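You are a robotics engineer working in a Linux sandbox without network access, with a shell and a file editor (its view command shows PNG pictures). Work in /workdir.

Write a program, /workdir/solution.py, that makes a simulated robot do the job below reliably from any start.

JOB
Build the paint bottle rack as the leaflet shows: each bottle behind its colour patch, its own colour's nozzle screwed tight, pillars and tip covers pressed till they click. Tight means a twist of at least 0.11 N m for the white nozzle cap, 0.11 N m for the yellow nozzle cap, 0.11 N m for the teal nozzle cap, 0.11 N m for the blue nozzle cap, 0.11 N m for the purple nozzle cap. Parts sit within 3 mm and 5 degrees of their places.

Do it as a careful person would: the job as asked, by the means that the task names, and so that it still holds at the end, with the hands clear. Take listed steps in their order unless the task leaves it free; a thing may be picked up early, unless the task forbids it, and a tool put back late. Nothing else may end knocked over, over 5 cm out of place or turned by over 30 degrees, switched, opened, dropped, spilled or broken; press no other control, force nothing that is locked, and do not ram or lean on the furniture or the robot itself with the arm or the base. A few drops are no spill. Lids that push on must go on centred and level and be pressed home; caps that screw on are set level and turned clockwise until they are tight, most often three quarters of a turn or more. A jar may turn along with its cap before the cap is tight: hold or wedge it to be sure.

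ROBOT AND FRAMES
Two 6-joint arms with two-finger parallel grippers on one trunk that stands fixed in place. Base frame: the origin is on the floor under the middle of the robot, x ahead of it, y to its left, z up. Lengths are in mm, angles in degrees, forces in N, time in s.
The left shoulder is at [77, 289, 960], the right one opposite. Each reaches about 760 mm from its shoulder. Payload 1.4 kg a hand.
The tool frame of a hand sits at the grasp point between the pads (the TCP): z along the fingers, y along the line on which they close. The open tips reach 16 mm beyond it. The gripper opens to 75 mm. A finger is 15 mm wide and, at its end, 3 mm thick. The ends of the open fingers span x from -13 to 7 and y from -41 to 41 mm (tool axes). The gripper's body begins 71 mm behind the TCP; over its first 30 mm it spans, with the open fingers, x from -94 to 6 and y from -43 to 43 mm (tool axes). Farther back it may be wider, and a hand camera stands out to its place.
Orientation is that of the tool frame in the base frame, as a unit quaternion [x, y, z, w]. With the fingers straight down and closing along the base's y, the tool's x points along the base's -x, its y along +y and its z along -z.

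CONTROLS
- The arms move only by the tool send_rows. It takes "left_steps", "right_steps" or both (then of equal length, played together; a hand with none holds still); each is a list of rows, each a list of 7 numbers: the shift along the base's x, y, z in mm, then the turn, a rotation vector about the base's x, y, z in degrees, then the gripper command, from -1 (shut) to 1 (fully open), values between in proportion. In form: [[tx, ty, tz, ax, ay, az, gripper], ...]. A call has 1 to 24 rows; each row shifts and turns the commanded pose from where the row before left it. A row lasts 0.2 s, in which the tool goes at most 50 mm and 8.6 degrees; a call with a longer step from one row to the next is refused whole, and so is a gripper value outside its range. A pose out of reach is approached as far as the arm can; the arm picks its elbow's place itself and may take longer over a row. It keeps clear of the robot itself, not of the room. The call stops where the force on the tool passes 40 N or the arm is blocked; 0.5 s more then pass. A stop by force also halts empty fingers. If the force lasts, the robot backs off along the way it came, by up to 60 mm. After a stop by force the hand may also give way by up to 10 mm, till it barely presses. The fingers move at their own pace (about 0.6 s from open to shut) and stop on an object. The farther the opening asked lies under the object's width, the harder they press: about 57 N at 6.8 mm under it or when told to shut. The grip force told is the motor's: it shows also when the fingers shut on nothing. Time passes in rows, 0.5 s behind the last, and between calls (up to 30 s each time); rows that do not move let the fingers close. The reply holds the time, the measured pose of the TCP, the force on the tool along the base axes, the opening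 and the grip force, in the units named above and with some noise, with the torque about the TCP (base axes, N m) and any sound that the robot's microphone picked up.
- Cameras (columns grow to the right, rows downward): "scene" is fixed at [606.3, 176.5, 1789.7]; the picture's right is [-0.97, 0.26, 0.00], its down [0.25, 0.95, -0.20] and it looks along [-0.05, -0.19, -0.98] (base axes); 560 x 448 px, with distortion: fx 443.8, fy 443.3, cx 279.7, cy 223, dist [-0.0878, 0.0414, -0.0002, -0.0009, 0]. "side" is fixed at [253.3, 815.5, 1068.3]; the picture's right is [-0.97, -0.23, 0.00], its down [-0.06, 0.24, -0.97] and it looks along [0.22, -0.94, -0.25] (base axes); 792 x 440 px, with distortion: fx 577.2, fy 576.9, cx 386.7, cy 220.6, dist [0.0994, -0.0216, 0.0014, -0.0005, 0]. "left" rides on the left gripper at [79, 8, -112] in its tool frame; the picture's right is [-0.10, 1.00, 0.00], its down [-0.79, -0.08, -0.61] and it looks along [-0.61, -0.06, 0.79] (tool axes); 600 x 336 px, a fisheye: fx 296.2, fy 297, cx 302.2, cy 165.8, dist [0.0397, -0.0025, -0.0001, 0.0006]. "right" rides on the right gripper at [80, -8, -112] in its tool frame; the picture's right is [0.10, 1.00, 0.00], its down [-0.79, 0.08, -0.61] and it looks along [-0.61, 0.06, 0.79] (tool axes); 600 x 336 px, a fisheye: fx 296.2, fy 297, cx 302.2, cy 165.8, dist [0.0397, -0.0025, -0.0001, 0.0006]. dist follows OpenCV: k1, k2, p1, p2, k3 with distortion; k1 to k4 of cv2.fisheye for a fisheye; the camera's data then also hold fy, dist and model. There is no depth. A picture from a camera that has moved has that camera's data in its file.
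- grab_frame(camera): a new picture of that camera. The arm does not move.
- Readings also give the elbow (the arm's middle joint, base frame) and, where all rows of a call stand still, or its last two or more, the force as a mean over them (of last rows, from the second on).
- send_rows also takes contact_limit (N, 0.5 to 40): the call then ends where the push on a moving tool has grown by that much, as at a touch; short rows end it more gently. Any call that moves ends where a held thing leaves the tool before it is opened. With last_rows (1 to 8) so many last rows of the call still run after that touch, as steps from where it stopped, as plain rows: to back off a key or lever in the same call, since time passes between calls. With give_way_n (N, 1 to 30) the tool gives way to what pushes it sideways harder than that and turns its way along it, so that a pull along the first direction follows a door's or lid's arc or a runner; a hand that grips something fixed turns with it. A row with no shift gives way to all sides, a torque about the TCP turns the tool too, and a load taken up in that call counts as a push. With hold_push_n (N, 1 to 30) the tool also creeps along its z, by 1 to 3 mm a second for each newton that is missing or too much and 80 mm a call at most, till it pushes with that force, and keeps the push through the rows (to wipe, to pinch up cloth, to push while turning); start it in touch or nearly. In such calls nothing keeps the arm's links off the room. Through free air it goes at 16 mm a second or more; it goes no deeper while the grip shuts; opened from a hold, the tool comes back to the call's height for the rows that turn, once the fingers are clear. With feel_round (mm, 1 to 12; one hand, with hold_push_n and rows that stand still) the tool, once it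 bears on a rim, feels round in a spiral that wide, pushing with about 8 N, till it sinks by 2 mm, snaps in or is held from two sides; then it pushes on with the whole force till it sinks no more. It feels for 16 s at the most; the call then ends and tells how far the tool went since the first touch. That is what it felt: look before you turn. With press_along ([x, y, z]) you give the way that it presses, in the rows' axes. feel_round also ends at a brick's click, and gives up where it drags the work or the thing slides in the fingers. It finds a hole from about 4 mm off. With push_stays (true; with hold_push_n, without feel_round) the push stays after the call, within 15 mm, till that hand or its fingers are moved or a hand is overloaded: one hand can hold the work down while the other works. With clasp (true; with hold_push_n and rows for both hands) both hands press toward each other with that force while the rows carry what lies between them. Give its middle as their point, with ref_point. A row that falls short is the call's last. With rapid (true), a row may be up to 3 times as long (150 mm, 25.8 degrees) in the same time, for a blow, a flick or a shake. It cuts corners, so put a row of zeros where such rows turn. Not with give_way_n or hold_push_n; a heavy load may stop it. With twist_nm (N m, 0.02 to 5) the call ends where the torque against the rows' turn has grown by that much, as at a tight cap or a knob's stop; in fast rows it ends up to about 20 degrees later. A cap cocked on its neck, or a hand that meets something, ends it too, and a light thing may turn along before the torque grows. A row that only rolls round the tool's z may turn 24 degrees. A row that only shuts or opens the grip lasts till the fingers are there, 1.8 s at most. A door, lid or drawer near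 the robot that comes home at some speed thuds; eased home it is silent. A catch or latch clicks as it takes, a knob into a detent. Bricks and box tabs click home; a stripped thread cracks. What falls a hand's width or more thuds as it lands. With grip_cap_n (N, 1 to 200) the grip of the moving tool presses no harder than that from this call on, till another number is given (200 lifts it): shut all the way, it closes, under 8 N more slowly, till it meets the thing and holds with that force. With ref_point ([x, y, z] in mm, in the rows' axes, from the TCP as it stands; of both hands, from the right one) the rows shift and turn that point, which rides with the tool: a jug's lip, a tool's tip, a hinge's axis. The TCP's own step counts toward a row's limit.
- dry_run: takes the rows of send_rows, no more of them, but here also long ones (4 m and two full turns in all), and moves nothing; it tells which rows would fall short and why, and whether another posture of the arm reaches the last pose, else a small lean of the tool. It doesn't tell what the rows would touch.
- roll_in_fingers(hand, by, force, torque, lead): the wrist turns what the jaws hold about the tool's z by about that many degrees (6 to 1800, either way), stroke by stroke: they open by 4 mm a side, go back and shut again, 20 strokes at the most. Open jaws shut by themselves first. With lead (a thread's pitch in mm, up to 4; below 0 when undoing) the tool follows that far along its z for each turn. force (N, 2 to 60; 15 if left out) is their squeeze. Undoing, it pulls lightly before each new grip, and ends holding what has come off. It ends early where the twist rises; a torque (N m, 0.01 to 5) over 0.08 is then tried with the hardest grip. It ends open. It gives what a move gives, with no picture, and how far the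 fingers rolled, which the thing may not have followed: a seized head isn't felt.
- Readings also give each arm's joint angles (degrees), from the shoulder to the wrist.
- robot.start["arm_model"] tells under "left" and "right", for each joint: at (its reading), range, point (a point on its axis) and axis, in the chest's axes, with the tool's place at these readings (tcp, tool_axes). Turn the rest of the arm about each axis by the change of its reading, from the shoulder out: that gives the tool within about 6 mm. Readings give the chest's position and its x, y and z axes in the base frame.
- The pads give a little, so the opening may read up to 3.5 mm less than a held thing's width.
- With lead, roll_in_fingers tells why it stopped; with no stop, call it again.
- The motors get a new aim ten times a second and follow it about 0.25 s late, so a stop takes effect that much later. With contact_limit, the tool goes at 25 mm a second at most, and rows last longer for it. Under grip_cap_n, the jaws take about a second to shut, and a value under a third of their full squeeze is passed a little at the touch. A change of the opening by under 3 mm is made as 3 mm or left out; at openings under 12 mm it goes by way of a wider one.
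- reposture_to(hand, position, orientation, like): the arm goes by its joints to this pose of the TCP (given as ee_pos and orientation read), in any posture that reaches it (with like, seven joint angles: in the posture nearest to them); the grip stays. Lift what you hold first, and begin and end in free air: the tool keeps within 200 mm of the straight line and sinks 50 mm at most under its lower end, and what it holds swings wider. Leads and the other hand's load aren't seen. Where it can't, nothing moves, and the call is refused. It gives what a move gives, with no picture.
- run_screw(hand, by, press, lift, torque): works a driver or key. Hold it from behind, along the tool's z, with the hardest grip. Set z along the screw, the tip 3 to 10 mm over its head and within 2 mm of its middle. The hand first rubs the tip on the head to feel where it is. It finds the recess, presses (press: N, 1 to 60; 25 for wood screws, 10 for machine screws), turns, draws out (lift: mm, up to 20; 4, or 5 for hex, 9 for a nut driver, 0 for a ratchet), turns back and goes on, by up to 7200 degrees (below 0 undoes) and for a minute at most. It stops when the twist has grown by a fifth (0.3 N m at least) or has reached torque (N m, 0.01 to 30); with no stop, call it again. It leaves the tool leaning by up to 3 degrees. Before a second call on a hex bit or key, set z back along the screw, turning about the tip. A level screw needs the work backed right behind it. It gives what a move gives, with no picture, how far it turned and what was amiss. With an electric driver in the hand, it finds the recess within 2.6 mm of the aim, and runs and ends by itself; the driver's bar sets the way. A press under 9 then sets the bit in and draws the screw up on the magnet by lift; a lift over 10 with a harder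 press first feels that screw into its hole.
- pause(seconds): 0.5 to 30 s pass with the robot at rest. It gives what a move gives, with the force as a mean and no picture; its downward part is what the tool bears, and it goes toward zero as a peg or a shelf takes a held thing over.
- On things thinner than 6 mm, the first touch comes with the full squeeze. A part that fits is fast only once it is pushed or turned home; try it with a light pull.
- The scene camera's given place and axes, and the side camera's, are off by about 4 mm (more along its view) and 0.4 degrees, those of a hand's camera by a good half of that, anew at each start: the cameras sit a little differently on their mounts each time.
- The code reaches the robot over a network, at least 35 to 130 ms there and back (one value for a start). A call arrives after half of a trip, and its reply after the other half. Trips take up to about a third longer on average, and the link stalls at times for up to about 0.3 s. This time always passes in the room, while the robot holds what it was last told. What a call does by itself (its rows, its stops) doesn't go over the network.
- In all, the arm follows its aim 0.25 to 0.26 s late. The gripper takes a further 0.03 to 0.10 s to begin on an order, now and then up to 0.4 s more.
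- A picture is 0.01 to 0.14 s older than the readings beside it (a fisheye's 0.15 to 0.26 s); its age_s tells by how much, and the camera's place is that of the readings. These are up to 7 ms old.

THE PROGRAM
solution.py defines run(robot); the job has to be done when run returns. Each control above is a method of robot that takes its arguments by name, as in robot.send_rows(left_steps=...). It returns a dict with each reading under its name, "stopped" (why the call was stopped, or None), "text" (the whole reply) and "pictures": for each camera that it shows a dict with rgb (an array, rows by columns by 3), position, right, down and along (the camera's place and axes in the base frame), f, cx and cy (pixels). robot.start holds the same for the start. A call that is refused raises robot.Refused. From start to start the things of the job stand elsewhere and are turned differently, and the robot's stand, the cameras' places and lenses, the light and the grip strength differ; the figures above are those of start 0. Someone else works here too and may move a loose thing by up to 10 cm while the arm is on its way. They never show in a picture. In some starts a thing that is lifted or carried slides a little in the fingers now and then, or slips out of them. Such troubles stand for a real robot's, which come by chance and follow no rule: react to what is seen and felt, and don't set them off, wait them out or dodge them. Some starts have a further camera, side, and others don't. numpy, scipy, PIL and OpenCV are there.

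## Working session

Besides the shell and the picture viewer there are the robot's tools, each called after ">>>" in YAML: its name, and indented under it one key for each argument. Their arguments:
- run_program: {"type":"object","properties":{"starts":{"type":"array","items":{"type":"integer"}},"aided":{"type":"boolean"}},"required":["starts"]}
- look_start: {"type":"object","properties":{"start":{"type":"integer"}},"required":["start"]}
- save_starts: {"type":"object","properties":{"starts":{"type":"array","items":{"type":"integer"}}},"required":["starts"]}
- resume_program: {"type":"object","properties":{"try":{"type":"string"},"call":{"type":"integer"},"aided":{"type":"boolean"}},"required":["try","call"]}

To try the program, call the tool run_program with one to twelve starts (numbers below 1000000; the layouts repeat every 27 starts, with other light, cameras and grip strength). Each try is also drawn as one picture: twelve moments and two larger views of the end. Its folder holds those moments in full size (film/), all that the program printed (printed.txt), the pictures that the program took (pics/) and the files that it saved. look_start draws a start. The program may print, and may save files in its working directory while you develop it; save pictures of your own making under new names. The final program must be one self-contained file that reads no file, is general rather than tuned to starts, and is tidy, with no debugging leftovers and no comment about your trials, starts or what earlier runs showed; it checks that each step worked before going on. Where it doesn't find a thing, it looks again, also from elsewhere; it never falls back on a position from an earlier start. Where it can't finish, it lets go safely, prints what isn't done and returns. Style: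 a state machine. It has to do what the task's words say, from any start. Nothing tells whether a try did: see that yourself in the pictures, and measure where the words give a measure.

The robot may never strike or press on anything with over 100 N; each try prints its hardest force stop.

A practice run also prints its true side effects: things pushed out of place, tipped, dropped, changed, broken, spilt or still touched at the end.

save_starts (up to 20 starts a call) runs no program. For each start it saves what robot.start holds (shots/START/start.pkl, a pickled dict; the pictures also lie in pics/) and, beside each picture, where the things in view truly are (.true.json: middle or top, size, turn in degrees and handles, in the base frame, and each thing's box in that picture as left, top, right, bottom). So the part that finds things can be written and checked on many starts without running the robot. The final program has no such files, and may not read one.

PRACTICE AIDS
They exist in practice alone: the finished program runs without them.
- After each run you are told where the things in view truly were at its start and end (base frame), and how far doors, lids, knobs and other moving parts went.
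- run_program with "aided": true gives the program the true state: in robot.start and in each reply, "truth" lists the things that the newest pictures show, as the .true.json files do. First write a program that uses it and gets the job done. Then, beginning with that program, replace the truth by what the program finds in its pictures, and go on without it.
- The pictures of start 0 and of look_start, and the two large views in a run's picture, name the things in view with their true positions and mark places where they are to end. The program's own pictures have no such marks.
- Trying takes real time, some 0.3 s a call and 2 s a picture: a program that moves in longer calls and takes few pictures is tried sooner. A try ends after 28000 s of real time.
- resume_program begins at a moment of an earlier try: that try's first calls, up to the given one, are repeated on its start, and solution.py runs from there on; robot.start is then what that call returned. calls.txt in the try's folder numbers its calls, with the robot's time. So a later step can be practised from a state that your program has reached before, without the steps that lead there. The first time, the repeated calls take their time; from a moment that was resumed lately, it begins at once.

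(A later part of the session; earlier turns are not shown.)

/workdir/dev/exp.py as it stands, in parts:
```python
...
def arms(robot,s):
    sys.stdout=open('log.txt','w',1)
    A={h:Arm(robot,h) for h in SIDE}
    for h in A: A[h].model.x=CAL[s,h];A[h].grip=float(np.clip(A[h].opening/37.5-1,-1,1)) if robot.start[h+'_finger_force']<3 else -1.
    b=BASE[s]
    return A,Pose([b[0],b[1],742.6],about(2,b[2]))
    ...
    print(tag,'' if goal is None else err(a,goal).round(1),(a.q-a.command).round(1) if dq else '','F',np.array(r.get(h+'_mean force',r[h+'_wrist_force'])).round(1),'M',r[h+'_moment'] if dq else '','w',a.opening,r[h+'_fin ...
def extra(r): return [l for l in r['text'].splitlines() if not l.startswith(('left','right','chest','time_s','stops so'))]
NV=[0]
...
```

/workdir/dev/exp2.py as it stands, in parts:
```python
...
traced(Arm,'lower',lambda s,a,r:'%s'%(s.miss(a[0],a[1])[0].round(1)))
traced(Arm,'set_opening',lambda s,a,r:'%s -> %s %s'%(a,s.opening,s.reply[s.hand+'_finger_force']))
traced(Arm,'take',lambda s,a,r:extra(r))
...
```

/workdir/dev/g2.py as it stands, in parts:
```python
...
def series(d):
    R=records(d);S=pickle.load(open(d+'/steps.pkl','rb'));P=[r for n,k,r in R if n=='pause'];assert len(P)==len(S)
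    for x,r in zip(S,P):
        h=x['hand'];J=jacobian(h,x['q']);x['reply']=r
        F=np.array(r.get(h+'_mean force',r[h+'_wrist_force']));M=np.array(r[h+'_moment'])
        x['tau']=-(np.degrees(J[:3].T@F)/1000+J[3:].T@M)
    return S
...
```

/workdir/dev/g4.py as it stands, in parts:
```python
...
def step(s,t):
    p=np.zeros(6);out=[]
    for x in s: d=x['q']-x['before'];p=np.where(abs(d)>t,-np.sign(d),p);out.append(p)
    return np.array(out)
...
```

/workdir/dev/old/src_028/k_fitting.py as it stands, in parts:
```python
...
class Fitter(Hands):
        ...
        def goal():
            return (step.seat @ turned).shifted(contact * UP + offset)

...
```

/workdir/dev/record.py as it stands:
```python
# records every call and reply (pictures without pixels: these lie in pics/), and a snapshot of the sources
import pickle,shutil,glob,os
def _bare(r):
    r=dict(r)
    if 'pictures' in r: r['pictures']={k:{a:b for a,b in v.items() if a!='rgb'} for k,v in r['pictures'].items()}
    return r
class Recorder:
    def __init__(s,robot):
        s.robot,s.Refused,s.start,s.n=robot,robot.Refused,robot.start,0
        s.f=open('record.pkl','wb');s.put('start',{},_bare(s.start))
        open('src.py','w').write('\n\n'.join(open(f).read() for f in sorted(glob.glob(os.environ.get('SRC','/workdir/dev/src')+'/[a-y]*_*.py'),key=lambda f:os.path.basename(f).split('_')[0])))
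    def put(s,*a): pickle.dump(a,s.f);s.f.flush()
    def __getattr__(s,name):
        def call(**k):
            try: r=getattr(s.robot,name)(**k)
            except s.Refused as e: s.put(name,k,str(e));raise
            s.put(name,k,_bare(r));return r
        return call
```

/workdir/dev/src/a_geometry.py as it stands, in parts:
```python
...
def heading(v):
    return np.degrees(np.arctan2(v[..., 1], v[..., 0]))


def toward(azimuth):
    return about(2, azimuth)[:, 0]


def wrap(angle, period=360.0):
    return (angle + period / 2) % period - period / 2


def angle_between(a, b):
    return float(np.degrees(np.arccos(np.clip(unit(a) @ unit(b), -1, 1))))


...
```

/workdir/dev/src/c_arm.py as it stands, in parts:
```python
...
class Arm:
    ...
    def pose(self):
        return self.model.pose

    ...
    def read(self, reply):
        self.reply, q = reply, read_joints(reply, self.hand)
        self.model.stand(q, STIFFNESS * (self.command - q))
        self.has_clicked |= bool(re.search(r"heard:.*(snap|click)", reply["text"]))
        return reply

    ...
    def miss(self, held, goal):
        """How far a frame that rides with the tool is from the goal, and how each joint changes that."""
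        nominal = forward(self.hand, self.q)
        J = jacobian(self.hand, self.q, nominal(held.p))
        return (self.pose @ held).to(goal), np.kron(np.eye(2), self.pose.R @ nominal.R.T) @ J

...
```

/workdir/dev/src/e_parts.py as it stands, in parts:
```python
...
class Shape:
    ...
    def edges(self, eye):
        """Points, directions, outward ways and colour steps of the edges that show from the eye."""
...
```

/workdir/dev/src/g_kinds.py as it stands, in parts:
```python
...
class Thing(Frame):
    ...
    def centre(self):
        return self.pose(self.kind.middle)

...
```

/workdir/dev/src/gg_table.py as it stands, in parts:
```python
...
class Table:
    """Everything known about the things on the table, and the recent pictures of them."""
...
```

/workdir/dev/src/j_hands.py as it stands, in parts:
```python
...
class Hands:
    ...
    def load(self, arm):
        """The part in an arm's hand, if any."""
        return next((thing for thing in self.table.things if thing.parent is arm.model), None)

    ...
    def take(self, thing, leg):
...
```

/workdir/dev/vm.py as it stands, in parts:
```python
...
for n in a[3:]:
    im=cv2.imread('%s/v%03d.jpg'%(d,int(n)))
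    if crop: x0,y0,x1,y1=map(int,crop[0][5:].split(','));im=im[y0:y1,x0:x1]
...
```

```bash
cd /workdir/dev/src; cat j_hands.py
```

```text
FIRST_LOOKS = [(520, -30, 20, 15), (600, 0, 30, 30), (480, 0, 40, 5), (560, 60, 35, 20)]
SURVEY = {  # what to look at, from the middle of the base, and the azimuth, lean and distance of the look
    "right": [(-160, -40, 0, -5, 330), (-70, -120, 65, 12, 330), (-20, 20, 25, 35, 330), (50, -240, 45, 18, 300),
              (80, -250, 0, 8, 300), (-100, -240, -45, 12, 300), (-100, -260, 0, -8, 300), (-60, -60, -15, 22, 350)],
    "left": [(-60, 30, -20, 15, 420), (-70, 120, -65, 12, 370), (-20, -20, -25, 35, 370), (50, 240, -45, 18, 340),
             (-100, 240, 45, 12, 340), (-100, 260, 0, -8, 340), (-60, 60, 15, 22, 390)]}


class Hands:
    """Looking, travelling, taking and setting down: what both arms do for every part."""

    def __init__(self, robot):
        self.robot, self.belief = robot, Belief()
        self.table = Table(self.belief)
        self.arms = [Arm(robot, self.belief, hand) for hand in SIDE]
        scene = robot.start["pictures"]["scene"]
        R = Rotation.from_matrix(np.transpose([scene["right"], scene["down"], scene["along"]])).as_matrix()
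        self.scene_camera = Frame(self.belief, Pose(scene["position"], R), None, [3, 3, 5, 0.35, 0.35, 0.35])

    def other(self, arm):
        return self.arms[1 - self.arms.index(arm)]

    def nearest_arm(self, point):
        return self.arms[int(point[1] < 0)]

    def load(self, arm):
        """The part in an arm's hand, if any."""
        return next((thing for thing in self.table.things if thing.parent is arm.model), None)

    def travel(self, arm, goal):
        thing = self.load(arm)
        solids = self.table.obstacles(thing) + self.other(arm).solids()
        arm.follow(route(arm, goal, max(arm.opening, arm.asked_opening), solids, thing and thing.local(thing.corners())))
        arm.settle()

    def park(self, arm):
        side = SIDE[arm.hand]
        goal = Pose([250, 410 * side, 1020], hand_rotation(25 * side, 15))
        if np.linalg.norm(arm.pose.p - goal.p) > 40:
            self.travel(arm, goal)

    def picture(self, arm):
        picture = self.robot.grab_frame(camera=arm.hand)["pictures"][arm.hand]
        hulls = map(arm.model.camera.local.inv(), hand_hulls(arm.opening + (arm.grip == -1)))
        return self.table.add_view(picture, arm.model.camera, self.other(arm).solids(), hulls)

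    def look(self, arm):
        """Measure the parts in a new picture of a hand's camera; tells which of them it shows.

        A picture in which much is amiss is taken a second time before it is believed.
        """
        table = self.table
        shown, missing = table.observe(self.picture(arm))
        if table.base in missing or len(missing) > 1 + len(shown) // 3:
            table.views.pop()
            arm.settle()
            shown, missing = table.observe(self.picture(arm))
        self.follow_up(missing)
        return shown

    def look_over_table(self):
        picture = self.robot.grab_frame(camera="scene")["pictures"]["scene"]
        view = self.table.add_view(picture, self.scene_camera, self.arms[0].solids() + self.arms[1].solids())
        self.follow_up(self.table.observe(view)[1])

    def follow_up(self, missing):
        """Note which parts the last picture lacks, and search it for the loose ones."""
        table, before = self.table, self.table.base.pose
        for thing in missing:
            thing.missed_since = thing.missed_since or table.view_count
            if thing.parent is None:
                table.search(thing, 0.62)
        if np.linalg.norm(table.base.pose.p - before.p) > 8:
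            raise Trouble("the rack has moved")

    def go_to_see(self, arm, target, azimuth, lean, distance):
        self.park(self.other(arm))
        goal = viewpoint(arm, target, azimuth, lean, distance, self.table.obstacles() + self.other(arm).solids())
        arm.asked_opening = 75.0
        self.travel(arm, goal)

    def see_fingers(self, arm, view):
        """Learn from the outline of the open fingers how the camera sits on the hand."""
        match = Match([view], fingers_shape(), arm.pose, self.belief.between(arm.model, view.frame), [], True)
        if match.support > 0.6 and arm.opening > 74:
            self.belief.update(arm.model, view.frame, 0.2 * match.information, 0.2 * match.pull)

    def survey(self):
        """Look at the table from many sides, which also teaches the errors of both arms, and find the parts."""
        table = self.table
        for arm in self.arms:
            arm.resync()
        for (x, y, azimuth, lean), arm in itertools.product(FIRST_LOOKS, self.arms[::-1]):
            if not table.base.known:
                self.go_to_see(arm, np.array([x, -SIDE[arm.hand] * y, TABLE]), -SIDE[arm.hand] * azimuth, lean, 420)
                view = self.picture(arm)
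                table.find_base(view)
                table.observe(view)
        if not table.base.known:
            raise Trouble("the base is nowhere to be seen")
        for arm in self.arms[::-1]:
            for x, y, *way in SURVEY[arm.hand]:
                with contextlib.suppress(Trouble):
                    self.go_to_see(arm, table.base.pose.p + [x, y, -12], *way)
                    self.look(arm)
                    self.see_fingers(arm, table.views[-1])
            self.park(arm)
        self.look_over_table()
        table.search_all()
        table.ground = [thing.centre[:2] for thing in table.things if thing.known]

    def find(self, thing):
        """Look for a part from one place after another, first where it was or where its like are."""
        table = self.table
        alike = [other.centre for other in table.of(thing.kind) if other.known and other.parent is None]
        centre = thing.centre if thing.seen_in else np.mean(alike or [table.base.pose.p], 0)
        targets = table.base.pose.p + np.transpose(lattice((-220, -80, 80), (-300, -170, 0, 170, 300), [-12]))
        targets = [centre] * 2 + sorted(targets, key=lambda target: np.linalg.norm(target - centre))
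        if not thing.known and table.search(thing, 0.6):
            return
        for count, target in enumerate(targets):
            arm = self.nearest_arm(target)
            with contextlib.suppress(Trouble):
                azimuth = heading(target - shoulder(arm.hand)) + 25 * (-1) ** count
                self.go_to_see(arm, np.r_[target[:2], TABLE], azimuth, -5, 260)
                self.look(arm)
                if thing.missed_since is None or count and table.search(thing, 0.6 if count < 5 else 0.5):
                    return
        raise Trouble(f"the {thing} is nowhere to be seen")

    def confirm(self, arm, thing):
        """Look at a resting part from near by; it has to be about where and as it was thought to be."""
        table, before, seen_in = self.table, thing.pose, thing.seen_in
        thing.loosen(0.7)
        self.look(arm)
        if thing.seen_in == seen_in and not thing.missed_since:
            thing.missed_since = table.view_count
            if not table.search(thing, 0.55) and table.view_count - seen_in < 3:
                thing.missed_since = None
        if thing.missed_since:
            table.lose(thing)
        elif thing.kind in (PILLAR, COVER):
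            ways = table.either_way(thing, thing.pose, table.views[-1:], table.solids(thing))
            if ways[-1][0] > ways[0][0] + 0.05:
                thing.put(ways[-1][1], 1)
        if not thing.known or np.linalg.norm(before.p - thing.pose.p) > 12 or angle_between(before.R[:, 2], thing.pose.R[:, 2]) > 12:
            raise Trouble(f"the {thing} is not as it was")

    def take(self, thing, leg):
        arm, holds = leg.arm, HOLDS[thing.kind]
        hold, opening = thing.pose.inv() @ leg.take, holds.openings[leg.hold]
        self.park(self.other(arm))
        arm.asked_opening = opening
        self.travel(arm, leg.take.shifted(HOVER * UP))
        self.confirm(arm, thing)
        goal = like(thing, hold, leg.take)
        if pose_costs(arm, goal[None], opening - 3, self.table.obstacles(thing), HOVER, 0.6, 1.5)[0] == np.inf:
            raise Trouble(f"no room to take the {thing}")
        arm.move(goal.shifted(12 * UP), step=12, rest=0)
        arm.line_up(Pose(TIP), goal @ Pose(TIP), [0.2, 0.2, 0.2], 10, 1.2)
        arm.lower(Pose(TIP), goal @ Pose(TIP))
        held, is_askew = arm.pose.inv() @ thing.pose, leg.hold >= holds.straight
        arm.set_opening(0, 15 if is_askew else holds.squeeze)
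        if not (2 < arm.opening < opening - 5 if is_askew else abs(arm.opening + 1 - 2 * thing.kind.radius) < 3):
            thing.loosen(3)
            raise Trouble(f"the fingers did not close on the {thing}")
        thing.put(arm.pose @ (held if is_askew else centred(held, thing.kind, hold)), 0.7, arm.model)
        arm.weight, arm.held_width = holds.weight, arm.opening
        arm.rise(max(HOVER, holds.rise))
        self.see_load(arm)

    def see_load(self, arm):
        """Measure how a part sits in the fingers; it may have slid."""
        thing = self.load(arm)
        if not arm.is_holding:
            raise Trouble(f"the {thing} has slipped from the fingers")
        self.look(arm)

    def let_go(self, arm, rise):
        arm.weight = 0.0
        arm.relax()
        arm.set_opening(min(arm.opening + 10, 75))
        arm.rise(rise)

    def set_down(self, arm, spots, wish):
        """Put the held part on the table, to be taken again in another way."""
        thing, table = self.load(arm), self.table
        goal = resting_place(arm, thing, spots, wish, table.obstacles(thing))
        self.travel(arm, goal.shifted(30 * UP))
        self.see_load(arm)
        goal = resting_place(arm, thing, [(goal @ thing.local)(thing.kind.middle)[:2]], goal, table.obstacles(thing))
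        if thing.kind is not DECK and gaps((goal @ thing.local)(thing.corners()[None]), table.solids(thing))[0] < 8:
            raise Trouble(f"something is where the {thing} was to go")
        arm.move(goal.shifted(8 * UP), step=10, rest=0)
        arm.lower(Pose(), goal.shifted(-0.7 * UP))
        thing.put(thing.kind.settled(thing.pose), 2.5)
        self.let_go(arm, HOVER)
        self.look(arm)
        if thing.seen_in < table.view_count:
            table.lose(thing)

    def withdraw(self, arm):
        """Take a hand up and away from whatever it touches; a part that it no longer holds is lost."""
        thing = self.load(arm)
        if thing and arm.is_holding:
            arm.relax()
            arm.rise(HOLDS[thing.kind].rise)
            return
        if thing:
            self.table.lose(thing)
        if arm.grip == -1:
            self.let_go(arm, HOVER)
        elif arm.pose.p[2] < TABLE + 160:
            arm.rise(30)


def like(thing, hold, planned):
    """The tool's pose for a hold, turned about a round part's axis so as to stay near the one planned."""
    tools = thing.pose @ spin(np.arange(0, 360, thing.kind.period or 1)) @ hold
    return tools[(tools.R * planned.R).sum((1, 2)).argmax()]


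def centred(held, kind, hold):
    """A part's pose in the tool once the fingers have closed on it and squared it up."""
    grip = hold(TIP) * [0, kind is DECK, 1]
    if kind.period:
        across = held.R[:, abs(held.R[1]).argmax()]
        R = swing(across, Y * np.sign(across[1]))
    else:
        R = swing(held.R[:, 2], held.R[:, 2] * [1, 0, 1])
    held = held.turned(R, held(grip))
    return held.shifted(-held(grip)[1] * Y)
```

```bash
cd /workdir/dev/src; cat k_fitting.py m_job.py
```

```text
CAP_SEAT, CAP_TIGHT, CAP_LEAD = 99.5, 95.0, 3.0
TIGHT_TWIST = 0.2
GAP = 7.0
OFFSETS = [(0, 0), (0, 0), (2.5, 0), (-2.5, 0), (0, 2), (0, -2), (4.5, 0), (-4.5, 0)]  # away from the camera, and across


class Fit:
    """How a kind of part goes in: the heights above its seat at which it first touches and below which it is in,
    the weights of its turns when lining up, and whether it clicks."""

    def __init__(self, touch, inside, weights, clicks):
        self.touch, self.inside, self.weights, self.clicks = touch, inside, weights, clicks


FITS = {PILLAR: Fit(11.5, 8.7, [0.15, 0.15, 0], True), DECK: Fit(11.8, 7.5, [0.8, 0.3, 2.8], False),
        BOTTLE: Fit(50.0, 45.0, [0.3, 0.3, 0.5], False), CAP: Fit(9.3, 5.5, [0.15, 0.15, 0], False),
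        COVER: Fit(12.5, 9.0, [0.15, 0.15, 0], True)}


class Step:
    """One part to be fitted: the parts that will do, what it goes on, and where on that."""

    def __init__(self, things, parent, place):
        self.things, self.parent, self.local = things, parent, Pose(place)
        self.thing, self.is_done = things[0], False
        self.troubles, self.shunned = 0, []

    @property
    def seat(self):
        return self.parent.pose @ self.local

    @property
    def off(self):
        """The part's pose from its seat."""
        return self.seat.inv() @ self.thing.pose


class Fitter(Hands):
    """Putting parts in their places."""

    def offer(self, arm, step):
        """Bring the held part over its seat; tells the turn about the seat's axis that suits the arm."""
        thing, holds = step.thing, HOLDS[step.thing.kind]
        spins = spin(np.arange(0, 360, thing.kind.period or 5))
        tools = step.seat @ spins @ thing.local.inv()
        costs = fitting_costs(arm, holds, tools, self.table.obstacles(thing))
        if costs.min() == np.inf:
            raise Trouble(f"the {thing} cannot be fitted as it is held")
        self.travel(arm, tools[costs.argmin()].shifted((FITS[thing.kind].touch + GAP + 12) * UP))
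        return spins[costs.argmin()]

    def aim(self, arm, step, turned, offset):
        """Line the held part up just over its first touch, till a picture shows that it is."""
        thing, fit = step.thing, FITS[step.thing.kind]
        for count in range(6):
            self.see_load(arm)
            if thing.missed_since:
                raise Trouble(f"the {thing} does not show in the fingers")
            goal = (step.seat @ turned).shifted(fit.touch * UP + offset)
            if not arm.correction(thing.local, goal, fit.weights, GAP, 0.8 + 0.1 * count).any():
                break
            if np.linalg.norm(goal.p + GAP * UP - thing.pose.p) > 7:
                arm.move((goal @ thing.local.inv()).shifted((GAP + 2) * UP), step=8, rest=0)
            arm.line_up(thing.local, goal, fit.weights, GAP, 0.55)
        return goal

    def enter(self, arm, step):
        """Lower the held part till it goes in; after a miss, try again a little aside."""
        thing, turned = step.thing, self.offer(arm, step)
        for ahead, across in OFFSETS:
            goal = self.aim(arm, step, turned, about(2, arm.azimuth) @ [ahead, across, 0])
            arm.dip(thing.local, goal, 4)
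            arm.press(goal.shifted(-8 * UP) @ thing.local.inv(), thing.local.p, 3)
            self.table.base.loosen(0.5)
            step.parent.loosen(0.7)
            self.see_load(arm)
            if step.off.p[2] < FITS[thing.kind].inside and np.linalg.norm(step.off.p[:2]) < 5.5:
                return turned
            arm.relax()
            arm.move((goal @ thing.local.inv()).shifted((GAP + 2) * UP), step=6, rest=2)
        raise Trouble(f"the {thing} does not go in")

    def press_home(self, arm, step, turned):
        thing, clicks = step.thing, FITS[step.thing.kind].clicks
        seated = step.seat @ turned @ thing.local.inv()
        if thing.kind is BOTTLE:
            arm.move(seated.shifted(3 * UP), step=8, is_free=False)
        for force in range(7, 32, 3) if clicks else (2, 4, 7):
            arm.press(seated, thing.local.p, force)
            if arm.has_clicked if clicks else step.off.p[2] < 1:
                return
        if clicks or step.off.p[2] > 3.5:
            raise Trouble(f"the {thing} does not go home")

    def fit(self, arm, step):
        """Put the held part in its place and let go of it."""
        thing, arm.has_clicked = step.thing, False
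        turned = self.enter(arm, step)
        self.press_home(arm, step, turned)
        thing.put(step.seat @ turned, 2, step.parent)
        self.table.base.loosen(1.5)
        step.parent.loosen(1)
        self.let_go(arm, HOLDS[thing.kind].rise)

    def sits(self, arm, step):
        """Whether a part sits in its place; None if no picture tells, even from farther off."""
        thing = step.thing
        for azimuth in (None, 0, 30, -30):
            if azimuth is not None:
                self.go_to_see(arm, thing.centre, heading(thing.centre - shoulder(arm.hand)) + azimuth, 35, 240)
            is_shown = thing in self.look(arm)
            if is_shown and np.linalg.norm(step.off.p) < 2.7 and angle_between(step.off.R[:, 2], UP) < 4:
                return True
        return False if is_shown or thing.missed_since else None

    def stroke(self, arm, cap, lean, start, end, force, **options):
        """Grip a cap at one azimuth and turn it toward another; tells the clockwise angle made and whether a twist ended it."""
        back = np.linspace(arm.azimuth, start, 2 + int(abs(start - arm.azimuth) / 7))[1:]
        arm.follow(arm.model.joints(stroke_tools(cap, back, lean)), rest=2)
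        self.look(arm)
        arm.line_up(Pose(TIP), stroke_tools(cap, start, lean) @ Pose(TIP), [0.1, 0.1, 0.02], 0, 1.5)
        arm.set_opening(0, force)
        if abs(arm.opening + 1 - 2 * CAP.radius) > 3:
            raise Trouble(f"the fingers did not close on the {cap}")
        before = arm.azimuth
        azimuths = np.linspace(before, before + end - start, 3 + int(abs(end - start) / 7))[1:]
        is_stopped = arm.follow(arm.model.joints(stroke_tools(cap, azimuths, lean)), is_free=False, **options)
        angle = before - arm.azimuth
        cap.parent.loosen(2)
        self.table.base.loosen(0.7)
        arm.set_opening(STROKE_OPENING)
        return angle, is_stopped

    def screw(self, step):
        """Turn a seated cap clockwise till two strokes in a row meet the twist of a tight cap, then square its bottle up."""
        cap, bottle = step.thing, step.parent
        arm, lean, azimuths = stroke_plan(self.arms, cap, self.table.obstacles(cap, bottle))
        middle = azimuths[len(azimuths) // 2]
        self.park(self.other(arm))
        arm.asked_opening = STROKE_OPENING
        self.travel(arm, stroke_tools(cap, middle, lean).shifted(25 * UP))
        self.look(arm)
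        arm.move(stroke_tools(cap, middle, lean), step=8, rest=0)
        turned, stops = 0.0, 0
        while stops < 2:
            if turned > 1500:
                raise Trouble(f"the {cap} does not get tight")
            force = 24 + max(turned - 800, 0) / 40
            angle, is_stopped = self.stroke(arm, cap, lean, middle if stops else azimuths[0], azimuths[-1], force, twist_nm=TIGHT_TWIST)
            turned += angle
            stops = is_stopped * (1 + stops * (angle < 35))
            cap.put(bottle.pose @ Pose(max(cap.local.p[2] - CAP_LEAD * angle / 360, CAP_TIGHT) * UP), 0.6, bottle)
        step.local = Pose(CAP_TIGHT * UP)
        for _ in range(2):
            self.look(arm)
            askew = wrap(heading(bottle.local.R[:, 0]), 90)
            if askew > -2.5:
                break
            self.stroke(arm, cap, lean, arm.azimuth, arm.azimuth - askew, 15)
            bottle.put(bottle.pose @ spin(-askew), 1.5, bottle.parent)
        cap.loosen(2)
        arm.rise(25)
        return arm
MOST_TROUBLES = 8


class Job:
    """The state machine: each state is a method that returns the next one, and any trouble leads to recover."""

    def __init__(self, robot):
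        self.robot, self.hands = robot, Fitter(robot)
        self.table = table = self.hands.table
        base = table.base
        bottles, caps, covers = ({colour: table.of(kind, colour)[0] for colour in COLOURS} for kind in (BOTTLE, CAP, COVER))
        self.stages = [
            [Step(table.of(PILLAR), base, stud) for stud in STUDS[:2]],
            [Step(table.of(PILLAR), base, stud) for stud in STUDS[2:]],
            [Step([table.deck], base, PILLAR_BODY * UP)],
            [Step([bottles[colour]], base, SLOTS[colour] * Y) for colour in COLOURS],
            [Step([caps[colour]], bottles[colour], CAP_SEAT * UP) for colour in COLOURS],
            [Step([covers[colour]], caps[colour], 30 * UP) for colour in COLOURS]]
        self.step, self.leg, self.arm = self.stages[0][0], None, self.hands.arms[0]

    def run(self, state):
        while state:
            try:
                state = state()
            except (Trouble, self.robot.Refused) as trouble:
                print(f"{state.__name__}: {trouble}")
                self.step.troubles += 1
                state = self.recover if self.step.troubles < MOST_TROUBLES + 3 else self.report

    def pending(self):
        """The steps of the first stage that is not complete."""
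        return next(filter(None, ([step for step in stage if not step.is_done] for stage in self.stages)), [])

    def survey(self):
        self.hands.survey()
        for thing in self.table.things:
            if not thing.known:
                self.hands.find(thing)
        return self.choose

    def choose(self):
        """Take the easiest of the steps that are due, or go on with the part that is under way."""
        steps = sorted(self.pending(), key=lambda step: step is not self.step)
        if not steps:
            return self.finish
        self.step, plans = steps[0], []
        self.hands.look_over_table()
        if self.table.base.missed_since:
            self.hands.find(self.table.base)
        for step in steps:
            loose = [thing for thing in step.things if thing.parent is None]
            for thing in sorted(loose, key=lambda thing: (thing is not step.thing, np.linalg.norm(thing.centre - step.seat.p))):
                if thing.missed_since is not None:
                    self.step, step.thing = step, thing
                    return self.find
                if not plans or min(plan[0].cost for plan in plans) > 4 * LEG_COST:
                    spots = self.table.free_spots(thing) if thing.kind is not DECK else []
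                    leg = plan_leg(self.hands.arms, thing, step.seat, self.table.obstacles(thing), spots, step.shunned)
                    plans += [(leg, step, thing)] if leg else []
        if not plans:
            self.table.lose(self.step.thing)
            raise Trouble(f"no way to fit the {self.step.thing}")
        self.leg, self.step, self.step.thing = min(plans, key=lambda plan: plan[0].cost)
        self.arm = self.leg.arm
        return self.take

    def find(self):
        self.hands.find(self.step.thing)
        return self.choose

    def take(self):
        self.step.shunned.append(self.leg.take)
        self.hands.take(self.step.thing, self.leg)
        return self.fit if self.leg.is_last else self.set_down

    def set_down(self):
        thing = self.step.thing
        spots = itertools.chain([self.leg.goal(thing.kind.middle)[:2]], self.table.free_spots(thing))
        self.hands.set_down(self.arm, spots, self.leg.give)
        self.step.shunned.pop()
        return self.choose

    def put_back(self):
        """Put a part down that could not be fitted or placed as planned."""
        thing = self.step.thing
        if thing.kind is DECK:
            self.hands.set_down(self.arm, [self.table.deck_rest[0].pose.p[:2]], self.leg.take)
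        else:
            self.hands.set_down(self.arm, self.table.free_spots(thing), self.arm.pose)
        return self.choose

    def fit(self):
        self.hands.fit(self.arm, self.step)
        return self.check

    def check(self):
        """See that the part sits in its place; if it does not, it is a loose part again."""
        step, thing = self.step, self.step.thing
        sits = self.hands.sits(self.arm, step)
        if not (sits or sits is None and FITS[thing.kind].clicks):
            thing.take_after(thing)
            raise Trouble(f"the {thing} does not sit in its place")
        if thing.kind is CAP and step.local.p[2] > CAP_TIGHT:
            return self.screw
        step.is_done = True
        return self.choose

    def screw(self):
        self.arm = self.hands.screw(self.step)
        return self.check

    def recover(self):
        """Get the hands free and clear, and go on from what the table shows."""
        for arm in self.hands.arms:
            self.hands.withdraw(arm)
        if self.hands.load(self.arm):
            return self.put_back
        if self.step.troubles >= MOST_TROUBLES:
            return self.finish
        if not self.table.ground:
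            return self.survey
        return self.choose if self.step.is_done or self.step.thing.parent is None else self.check

    def finish(self):
        for arm in self.hands.arms:
            self.hands.park(arm)
        return self.report

    def report(self):
        undone = [str(step.thing) for stage in self.stages for step in stage if not step.is_done]
        print("Not fitted: " + ", ".join(undone) if undone else "The rack is built.")


def run(robot):
    job = Job(robot)
    job.run(job.survey)
```

```bash
cd /workdir; cat > dev/trace.py <<'EOF'
# development wrapper: loads the sources, logs what the program does
import os,sys,glob,time,pickle,json,traceback,types
for f in sorted(glob.glob(os.environ.get('SRC','/workdir/dev/src')+'/[a-y]*_*.py'),key=lambda f:os.path.basename(f).split('_')[0]): exec(compile(open(f).read(),f,'exec'))
cv2.setNumThreads(1)
np.set_printoptions(precision=1,suppress=True,linewidth=220)
G={'t':0,'truth':None,'n':0}
def P(*a): print('%5.0f'%G['t'],*a)
def traced(cls,name,fmt):
    fn=getattr(cls,name) if isinstance(cls,type) else cls[name]
    def w(*a,**k):
        t=time.process_time();r=fn(*a,**k);G['dt']=time.process_time()-t
        try: m=fmt(a,r)
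        except Exception as e: m='(trace failed: %r)'%e
        if m: P('  ',name,m)
        return r
    w.__name__=name
    if isinstance(cls,type): setattr(cls,name,w)
    else: cls[name]=w
def desc(R):
    az=heading(R[:,1])-90;z=R[:,2];return '%d/%d'%(wrap(az),np.degrees(np.arctan2(z@toward(az),-z[2])))
def _read(a,r):
    G['t']=r['time_s'];G['n']+=1
    return [l for l in r['text'].splitlines() if not l.startswith(('left','right','chest','time_s','stops so','truth'))] or None
traced(Arm,'read',_read)
traced(Arm,'line_up',lambda a,r:'%s'%(a[0].miss(a[1],a[2])[0]))
traced(Arm,'lower',lambda a,r:'%s'%(a[0].miss(a[1],a[2])[0]))
traced(Arm,'resync',lambda a,r:a[0].hand)
traced(Arm,'press',lambda a,r:'%s %s F%s'%(a[3],G['job'].step.off.p,np.array(a[0].reply.get(a[0].hand+'_wrist_force',0))))
traced(Arm,'set_opening',lambda a,r:'%.0f -> %s %sN'%(a[1],a[0].opening,a[0].reply[a[0].hand+'_finger_force']))
traced(Table,'search',lambda a,r:'%s %s %s %.1fs'%(a[1],r,(a[1].centre.round(),a[1].pose.R[2,2].round(1)) if r else '',G['dt']))
traced(globals(),'plan_leg',lambda a,r:'%s %s %.1fs'%(a[1],r and '%s %s %s hold%d last=%s cost %.0f to %s'%(r.arm.hand,desc(r.take.R),desc(r.give.R),r.hold,r.is_last,r.cost,r.goal.p.round()),G['dt']))
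traced(globals(),'stroke_plan',lambda a,r:'%s %s %s..%s'%(r[0].hand,r[1],r[2][0],r[2][-1]))
traced(globals(),'route',lambda a,r:'%.1fs'%G['dt'] if G['dt']>3 else None)
traced(Fitter,'stroke',lambda a,r:'%.0f %s z %.1f yaw %.1f'%(r[0],r[1],a[2].local.p[2],wrap(heading(a[2].parent.local.R[:,0]),90)))
traced(Fitter,'sits',lambda a,r:'%s %s tilt %.1f'%(r,a[2].off.p,angle_between(a[2].off.R[:,2],UP)))
traced(Hands,'see_load',lambda a,r:'off %s'%(G['job'].step.off.p) if G['state']=='fit' else None)
def short(t): return (t.colour[0] if t.colour else '')+t.kind.name[:3]
_measure=Table.measure;_Match=Match
class Match(_Match):
    def __init__(s,*a,**k):
        _Match.__init__(s,*a,**k)
        if G.get('M') is not None: G['M'].append(s)
def measure(self,thing,view,solids):
    G['M']=[];before=thing.pose;r=_measure(self,thing,view,solids);G.setdefault('log',[]).append((thing,r,G['M'],before));G['M']=None;return r
Table.measure=measure
def draw(v,name):
    im=cv2.resize((255*(v.rgb[...,::-1]/255.)**.8).astype(np.uint8),None,fx=2,fy=2,interpolation=cv2.INTER_CUBIC)
    for t,r,ms,_ in G['log']:
        for u in (ms[-1].edges[0].at+.5)*2-.5: cv2.circle(im,tuple((u*8).astype(int)),7,{True:(0,200,0),False:(0,0,255),None:(255,0,255)}[r],-1,cv2.LINE_AA,3)
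    cv2.imwrite(name,im,[cv2.IMWRITE_JPEG_QUALITY,85])
_observe0=Table.observe
def observe(T,v):
    G['log']=[];t0=time.process_time();r=_observe0(T,v);dt=time.process_time()-t0
    J=G['job'];draw(v,'v%03d.jpg'%v.number);out=[];key=(J.step.thing,J.step.parent,T.base)
    for t,ok,ms,before in G['log']:
        m=ms[-1]
        if m.expected>=12 and (t in key or ok is False or (ok and len(ms)>1)): out.append('%s:%s%s%d/%d'%(short(t),{True:'',False:'NO ',None:'? '}[ok],'L'*(len(ms)>1),m.count,m.expected)+(' %s'%(m.pose.p-before.p) if t in key and ok else ''))
    P('   #%d seen %d %s %.1fs'%(v.number,len(r[0]),' '.join(out),dt));G['log']=[]
    return r
Table.observe=observe
class _Pickler(pickle.Pickler):
    def persistent_id(s,o):
        if isinstance(o,Kind): return ('kind',o.name)
        if isinstance(o,View): return ('view',)
        if o is G['robot']: return ('robot',)
        if isinstance(o,type) and globals().get(o.__name__) is o: return ('class',o.__name__)
    def reducer_override(s,o):
        if globals().get(type(o).__name__) is type(o): return (object.__new__,(type(o),),o.__dict__)
        return NotImplemented
class _Unpickler(pickle.Unpickler):
    def persistent_load(s,p): return {'kind':lambda:globals()[p[1].upper()],'view':lambda:None,'robot':lambda:G['robot'],'class':lambda:globals()[p[1]]}[p[0]]()
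def checkpoint(J):
    n=getattr(G['robot'],'n',0)
    try: _Pickler(open('ck%04d.pkl'%n,'wb')).dump(J)
    except Exception as e: P('checkpoint failed',repr(e))
    return n
def restore(path,robot):
    G['robot']=robot;J=_Unpickler(open(path,'rb')).load();J.table.views=[];G['job']=J;return J
def state(name):
    fn=getattr(Job,name)
    def w(self):
        G['job']=self;G['state']=name
        P(name.upper(),self.step.thing,'cpu %.0f'%time.process_time(),'ck%d'%checkpoint(self) if name in('choose','screw') else '')
        try: return fn(self)
        except Trouble:
            P('TROUBLE at',' < '.join('%s:%d'%(f.name,f.lineno) for f in traceback.extract_tb(sys.exc_info()[2])[:0:-1] if f.name!='w'));raise
    w.__name__=name;setattr(Job,name,w)
for n in [n for n,f in vars(Job).items() if callable(f) and n not in('__init__','run','pending')]: state(n)
def start(robot,until=None,ck=None,first='choose'):
    sys.stdout=open('log.txt','w',1);G['robot']=robot
    try:
        J=restore(ck,robot) if ck else Job(robot)
        if until: J.stages=J.stages[:until]
        J.run(getattr(J,first) if ck else J.survey)
        checkpoint(J)
    except Exception: traceback.print_exc(file=sys.stdout)
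    P('END cpu %.0f'%time.process_time())
EOF
python - <<'EOF'
import re
s=open('/workdir/dev/record.py').read()
s=s.replace("            s.put(name,k,_bare(r));return r","            s.n+=1;s.put(name,k,_bare(r));return r")
open('/workdir/dev/record.py','w').write(s)
EOF
cat > solution.py <<'EOF'
exec(open('/workdir/dev/trace.py').read())
exec(open('/workdir/dev/record.py').read())
def run(robot): start(Recorder(robot))
EOF
ls runs | tail -5; ls runs/028* | head -20; head -5 runs/028*/calls.txt; grep -c . runs/028*/calls.txt; tail -3 runs/028*/log.txt; cat dev/g1.py | head -40
```

```text
028_start0
029_start1
029_start2
029_start3
030_start1
calls.txt
film
film.png
log.txt
pics
printed.txt
solution.py
v001.jpg
v002.jpg
v003.jpg
v004.jpg
v005.jpg
v006.jpg
v007.jpg
v008.jpg
v009.jpg
v010.jpg
v011.jpg
v012.jpg
v013.jpg
1 3.2 s send_rows
2 7.0 s send_rows
3 7.1 s grab_frame
4 9.4 s send_rows
5 9.5 s grab_frame
1341
 2356 FINISH purple cap cpu 663
Not fitted: yellow cap, teal cap, purple cap, white cover, yellow cover, teal cover, blue cover, purple cover
 2363 END cpu 663
import sys;sys.path.insert(0,"/workdir/dev");from lib import *
def records(d):
    f=open(d+'/record.pkl','rb');out=[]
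    while True:
        try: out.append(pickle.load(f))
        except EOFError: return out
if __name__=='__main__':
  for d in sorted(glob.glob('runs/029*')):
    S=pickle.load(open(d+'/steps.pkl','rb'))
    for hand in SIDE:
      for k in (0,1):
        s=[x for x in S if x['hand']==hand and x['k']==k]
        q=np.array([x['q'] for x in s]);b=np.array([x['before'] for x in s]);c=np.array([x['command'] for x in s]);w=np.array([x['way'] for x in s]);q1=np.array([x['q1'] for x in s])
        print(d[-1],hand,k,q.mean(0).round(),'tau',gravity_torque(hand,q.mean(0)).round(1),'count',np.median([x['count'] for x in s]))
        for sg in (1,-1):
            mv=(sg*(q-b)>.1)
            print('   lead',sg,' '.join('%5.2f±%.2f(%d)'%(np.mean((c-q)[mv[:,j],j]),np.std((c-q)[mv[:,j],j]),mv[:,j].sum()) for j in range(6)))
        print('   idle move',np.array([np.sqrt(np.mean((q-b)[w[:,j]==0,j]**2)) for j in range(6)]),'creep',np.sqrt(((q-q1)**2).mean(0)))
```

```bash
cd /workdir; cat > dev/build.py <<'EOF'
# joins the sources into one file and lists undefined or unused names
import glob,os,ast,builtins,symtable,sys,re
files=sorted(glob.glob('/workdir/dev/src/[a-y]*_*.py'),key=lambda f:os.path.basename(f).split('_')[0])
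text='\n\n\n'.join(open(f).read().strip('\n') for f in files)+'\n'
out=sys.argv[1] if len(sys.argv)>1 else '/workdir/dev/joined.py'
open(out,'w').write(text)
top=symtable.symtable(text,'s','exec');defined={s.get_name() for s in top.get_symbols() if s.is_assigned() or s.is_imported() or s.is_namespace()}
def walk(t):
    for s in t.get_symbols():
        n=s.get_name()
        if s.is_global() and s.is_referenced() and n not in defined and not hasattr(builtins,n): print('undefined',n,'in',t.get_name())
        if t.get_type()=='function' and s.is_local() and not s.is_referenced() and not n.startswith('_') and n not in('self','.0') and not any(n in [x.get_name() for x in c.get_symbols()] for c in t.get_children()): print('unused local',n,'in',t.get_name())
    for c in t.get_children(): walk(c)
walk(top)
tree=ast.parse(text)
loads={n.id for n in ast.walk(tree) if isinstance(n,ast.Name) and isinstance(n.ctx,ast.Load)}|{n.attr for n in ast.walk(tree) if isinstance(n,ast.Attribute) and isinstance(n.ctx,ast.Load)}
stores={n.attr for n in ast.walk(tree) if isinstance(n,ast.Attribute) and isinstance(n.ctx,ast.Store)}|{n.name for n in ast.walk(tree) if isinstance(n,ast.FunctionDef)}|defined
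print('unused:',sorted(n for n in stores-loads if not n.startswith('__') and n!='run'))
own={n.attr for n in ast.walk(tree) if isinstance(n,ast.Attribute) and isinstance(n.ctx,ast.Load)}-stores-{t.id for c in ast.walk(tree) if isinstance(c,ast.ClassDef) for a in c.body if isinstance(a,ast.Assign) for t in a.targets}
import numpy as np,cv2,itertools,contextlib,copy
from scipy.spatial.transform import Rotation
print('foreign attrs:',sorted(a for a in own if not any(hasattr(m,a) for m in(np,np.linalg,np.ndarray,cv2,itertools,contextlib,copy,re,Rotation,list,dict,str,np.random,np.minimum))))
print(len(text.splitlines()),'lines, longest',max(map(len,text.splitlines())))
EOF
python dev/build.py; OMP_NUM_THREADS=1 python -c "
import time;t=time.time()
exec(open('/workdir/dev/trace.py').read());print(time.time()-t)
import pickle
class R:
    start=pickle.load(open('/workdir/shots/0/start.pkl','rb'));Refused=KeyError
r=R();G['robot']=r;J=Job(r)
import os;os.chdir('/tmp');checkpoint(J);K=restore('ck0000.pkl',r);print(K.table.things[3].kind is BOTTLE,K.hands.arms[0].robot is r,os.path.getsize('ck0000.pkl'))
"; df -h /workdir | tail -1; du -sh runs
```

```text
unused local J in motion
unused local poses in drive
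unused local shoulder_only in dip
unused local opening in finger_points
unused local thick in finger_points
unused local x in finger_points
unused local elbow in link_balls
unused local opening in hand_hulls
unused local side in hand_hulls
unused local spots in likeness
unused local poses in likeness
unused local shape in crispness
unused local poses in crispness
unused local reach in edges_at
unused local pose in solids
unused local kind in of
unused local colour in of
unused local without in solids
unused local hull in free_spots
unused local offsets in guesses
unused local x in guesses
unused local y in guesses
unused local views in either_way
unused local solids in either_way
unused local inward in stations
unused local solids in __init__
unused local tips in __init__
unused local spot in plan_leg
unused local bottles in __init__
unused local caps in __init__
unused local covers in __init__
unused local kind in genexpr
unused: ['nudged', 'toward']
foreign attrs: ['Refused', 'grab_frame', 'pause', 'reposture_to', 'send_rows', 'start', 'stop']
2175 lines, longest 144
0.21147680282592773
True True 4615347
/dev/vda        252G  3.1G   79G   4% /
1.4G	runs
```

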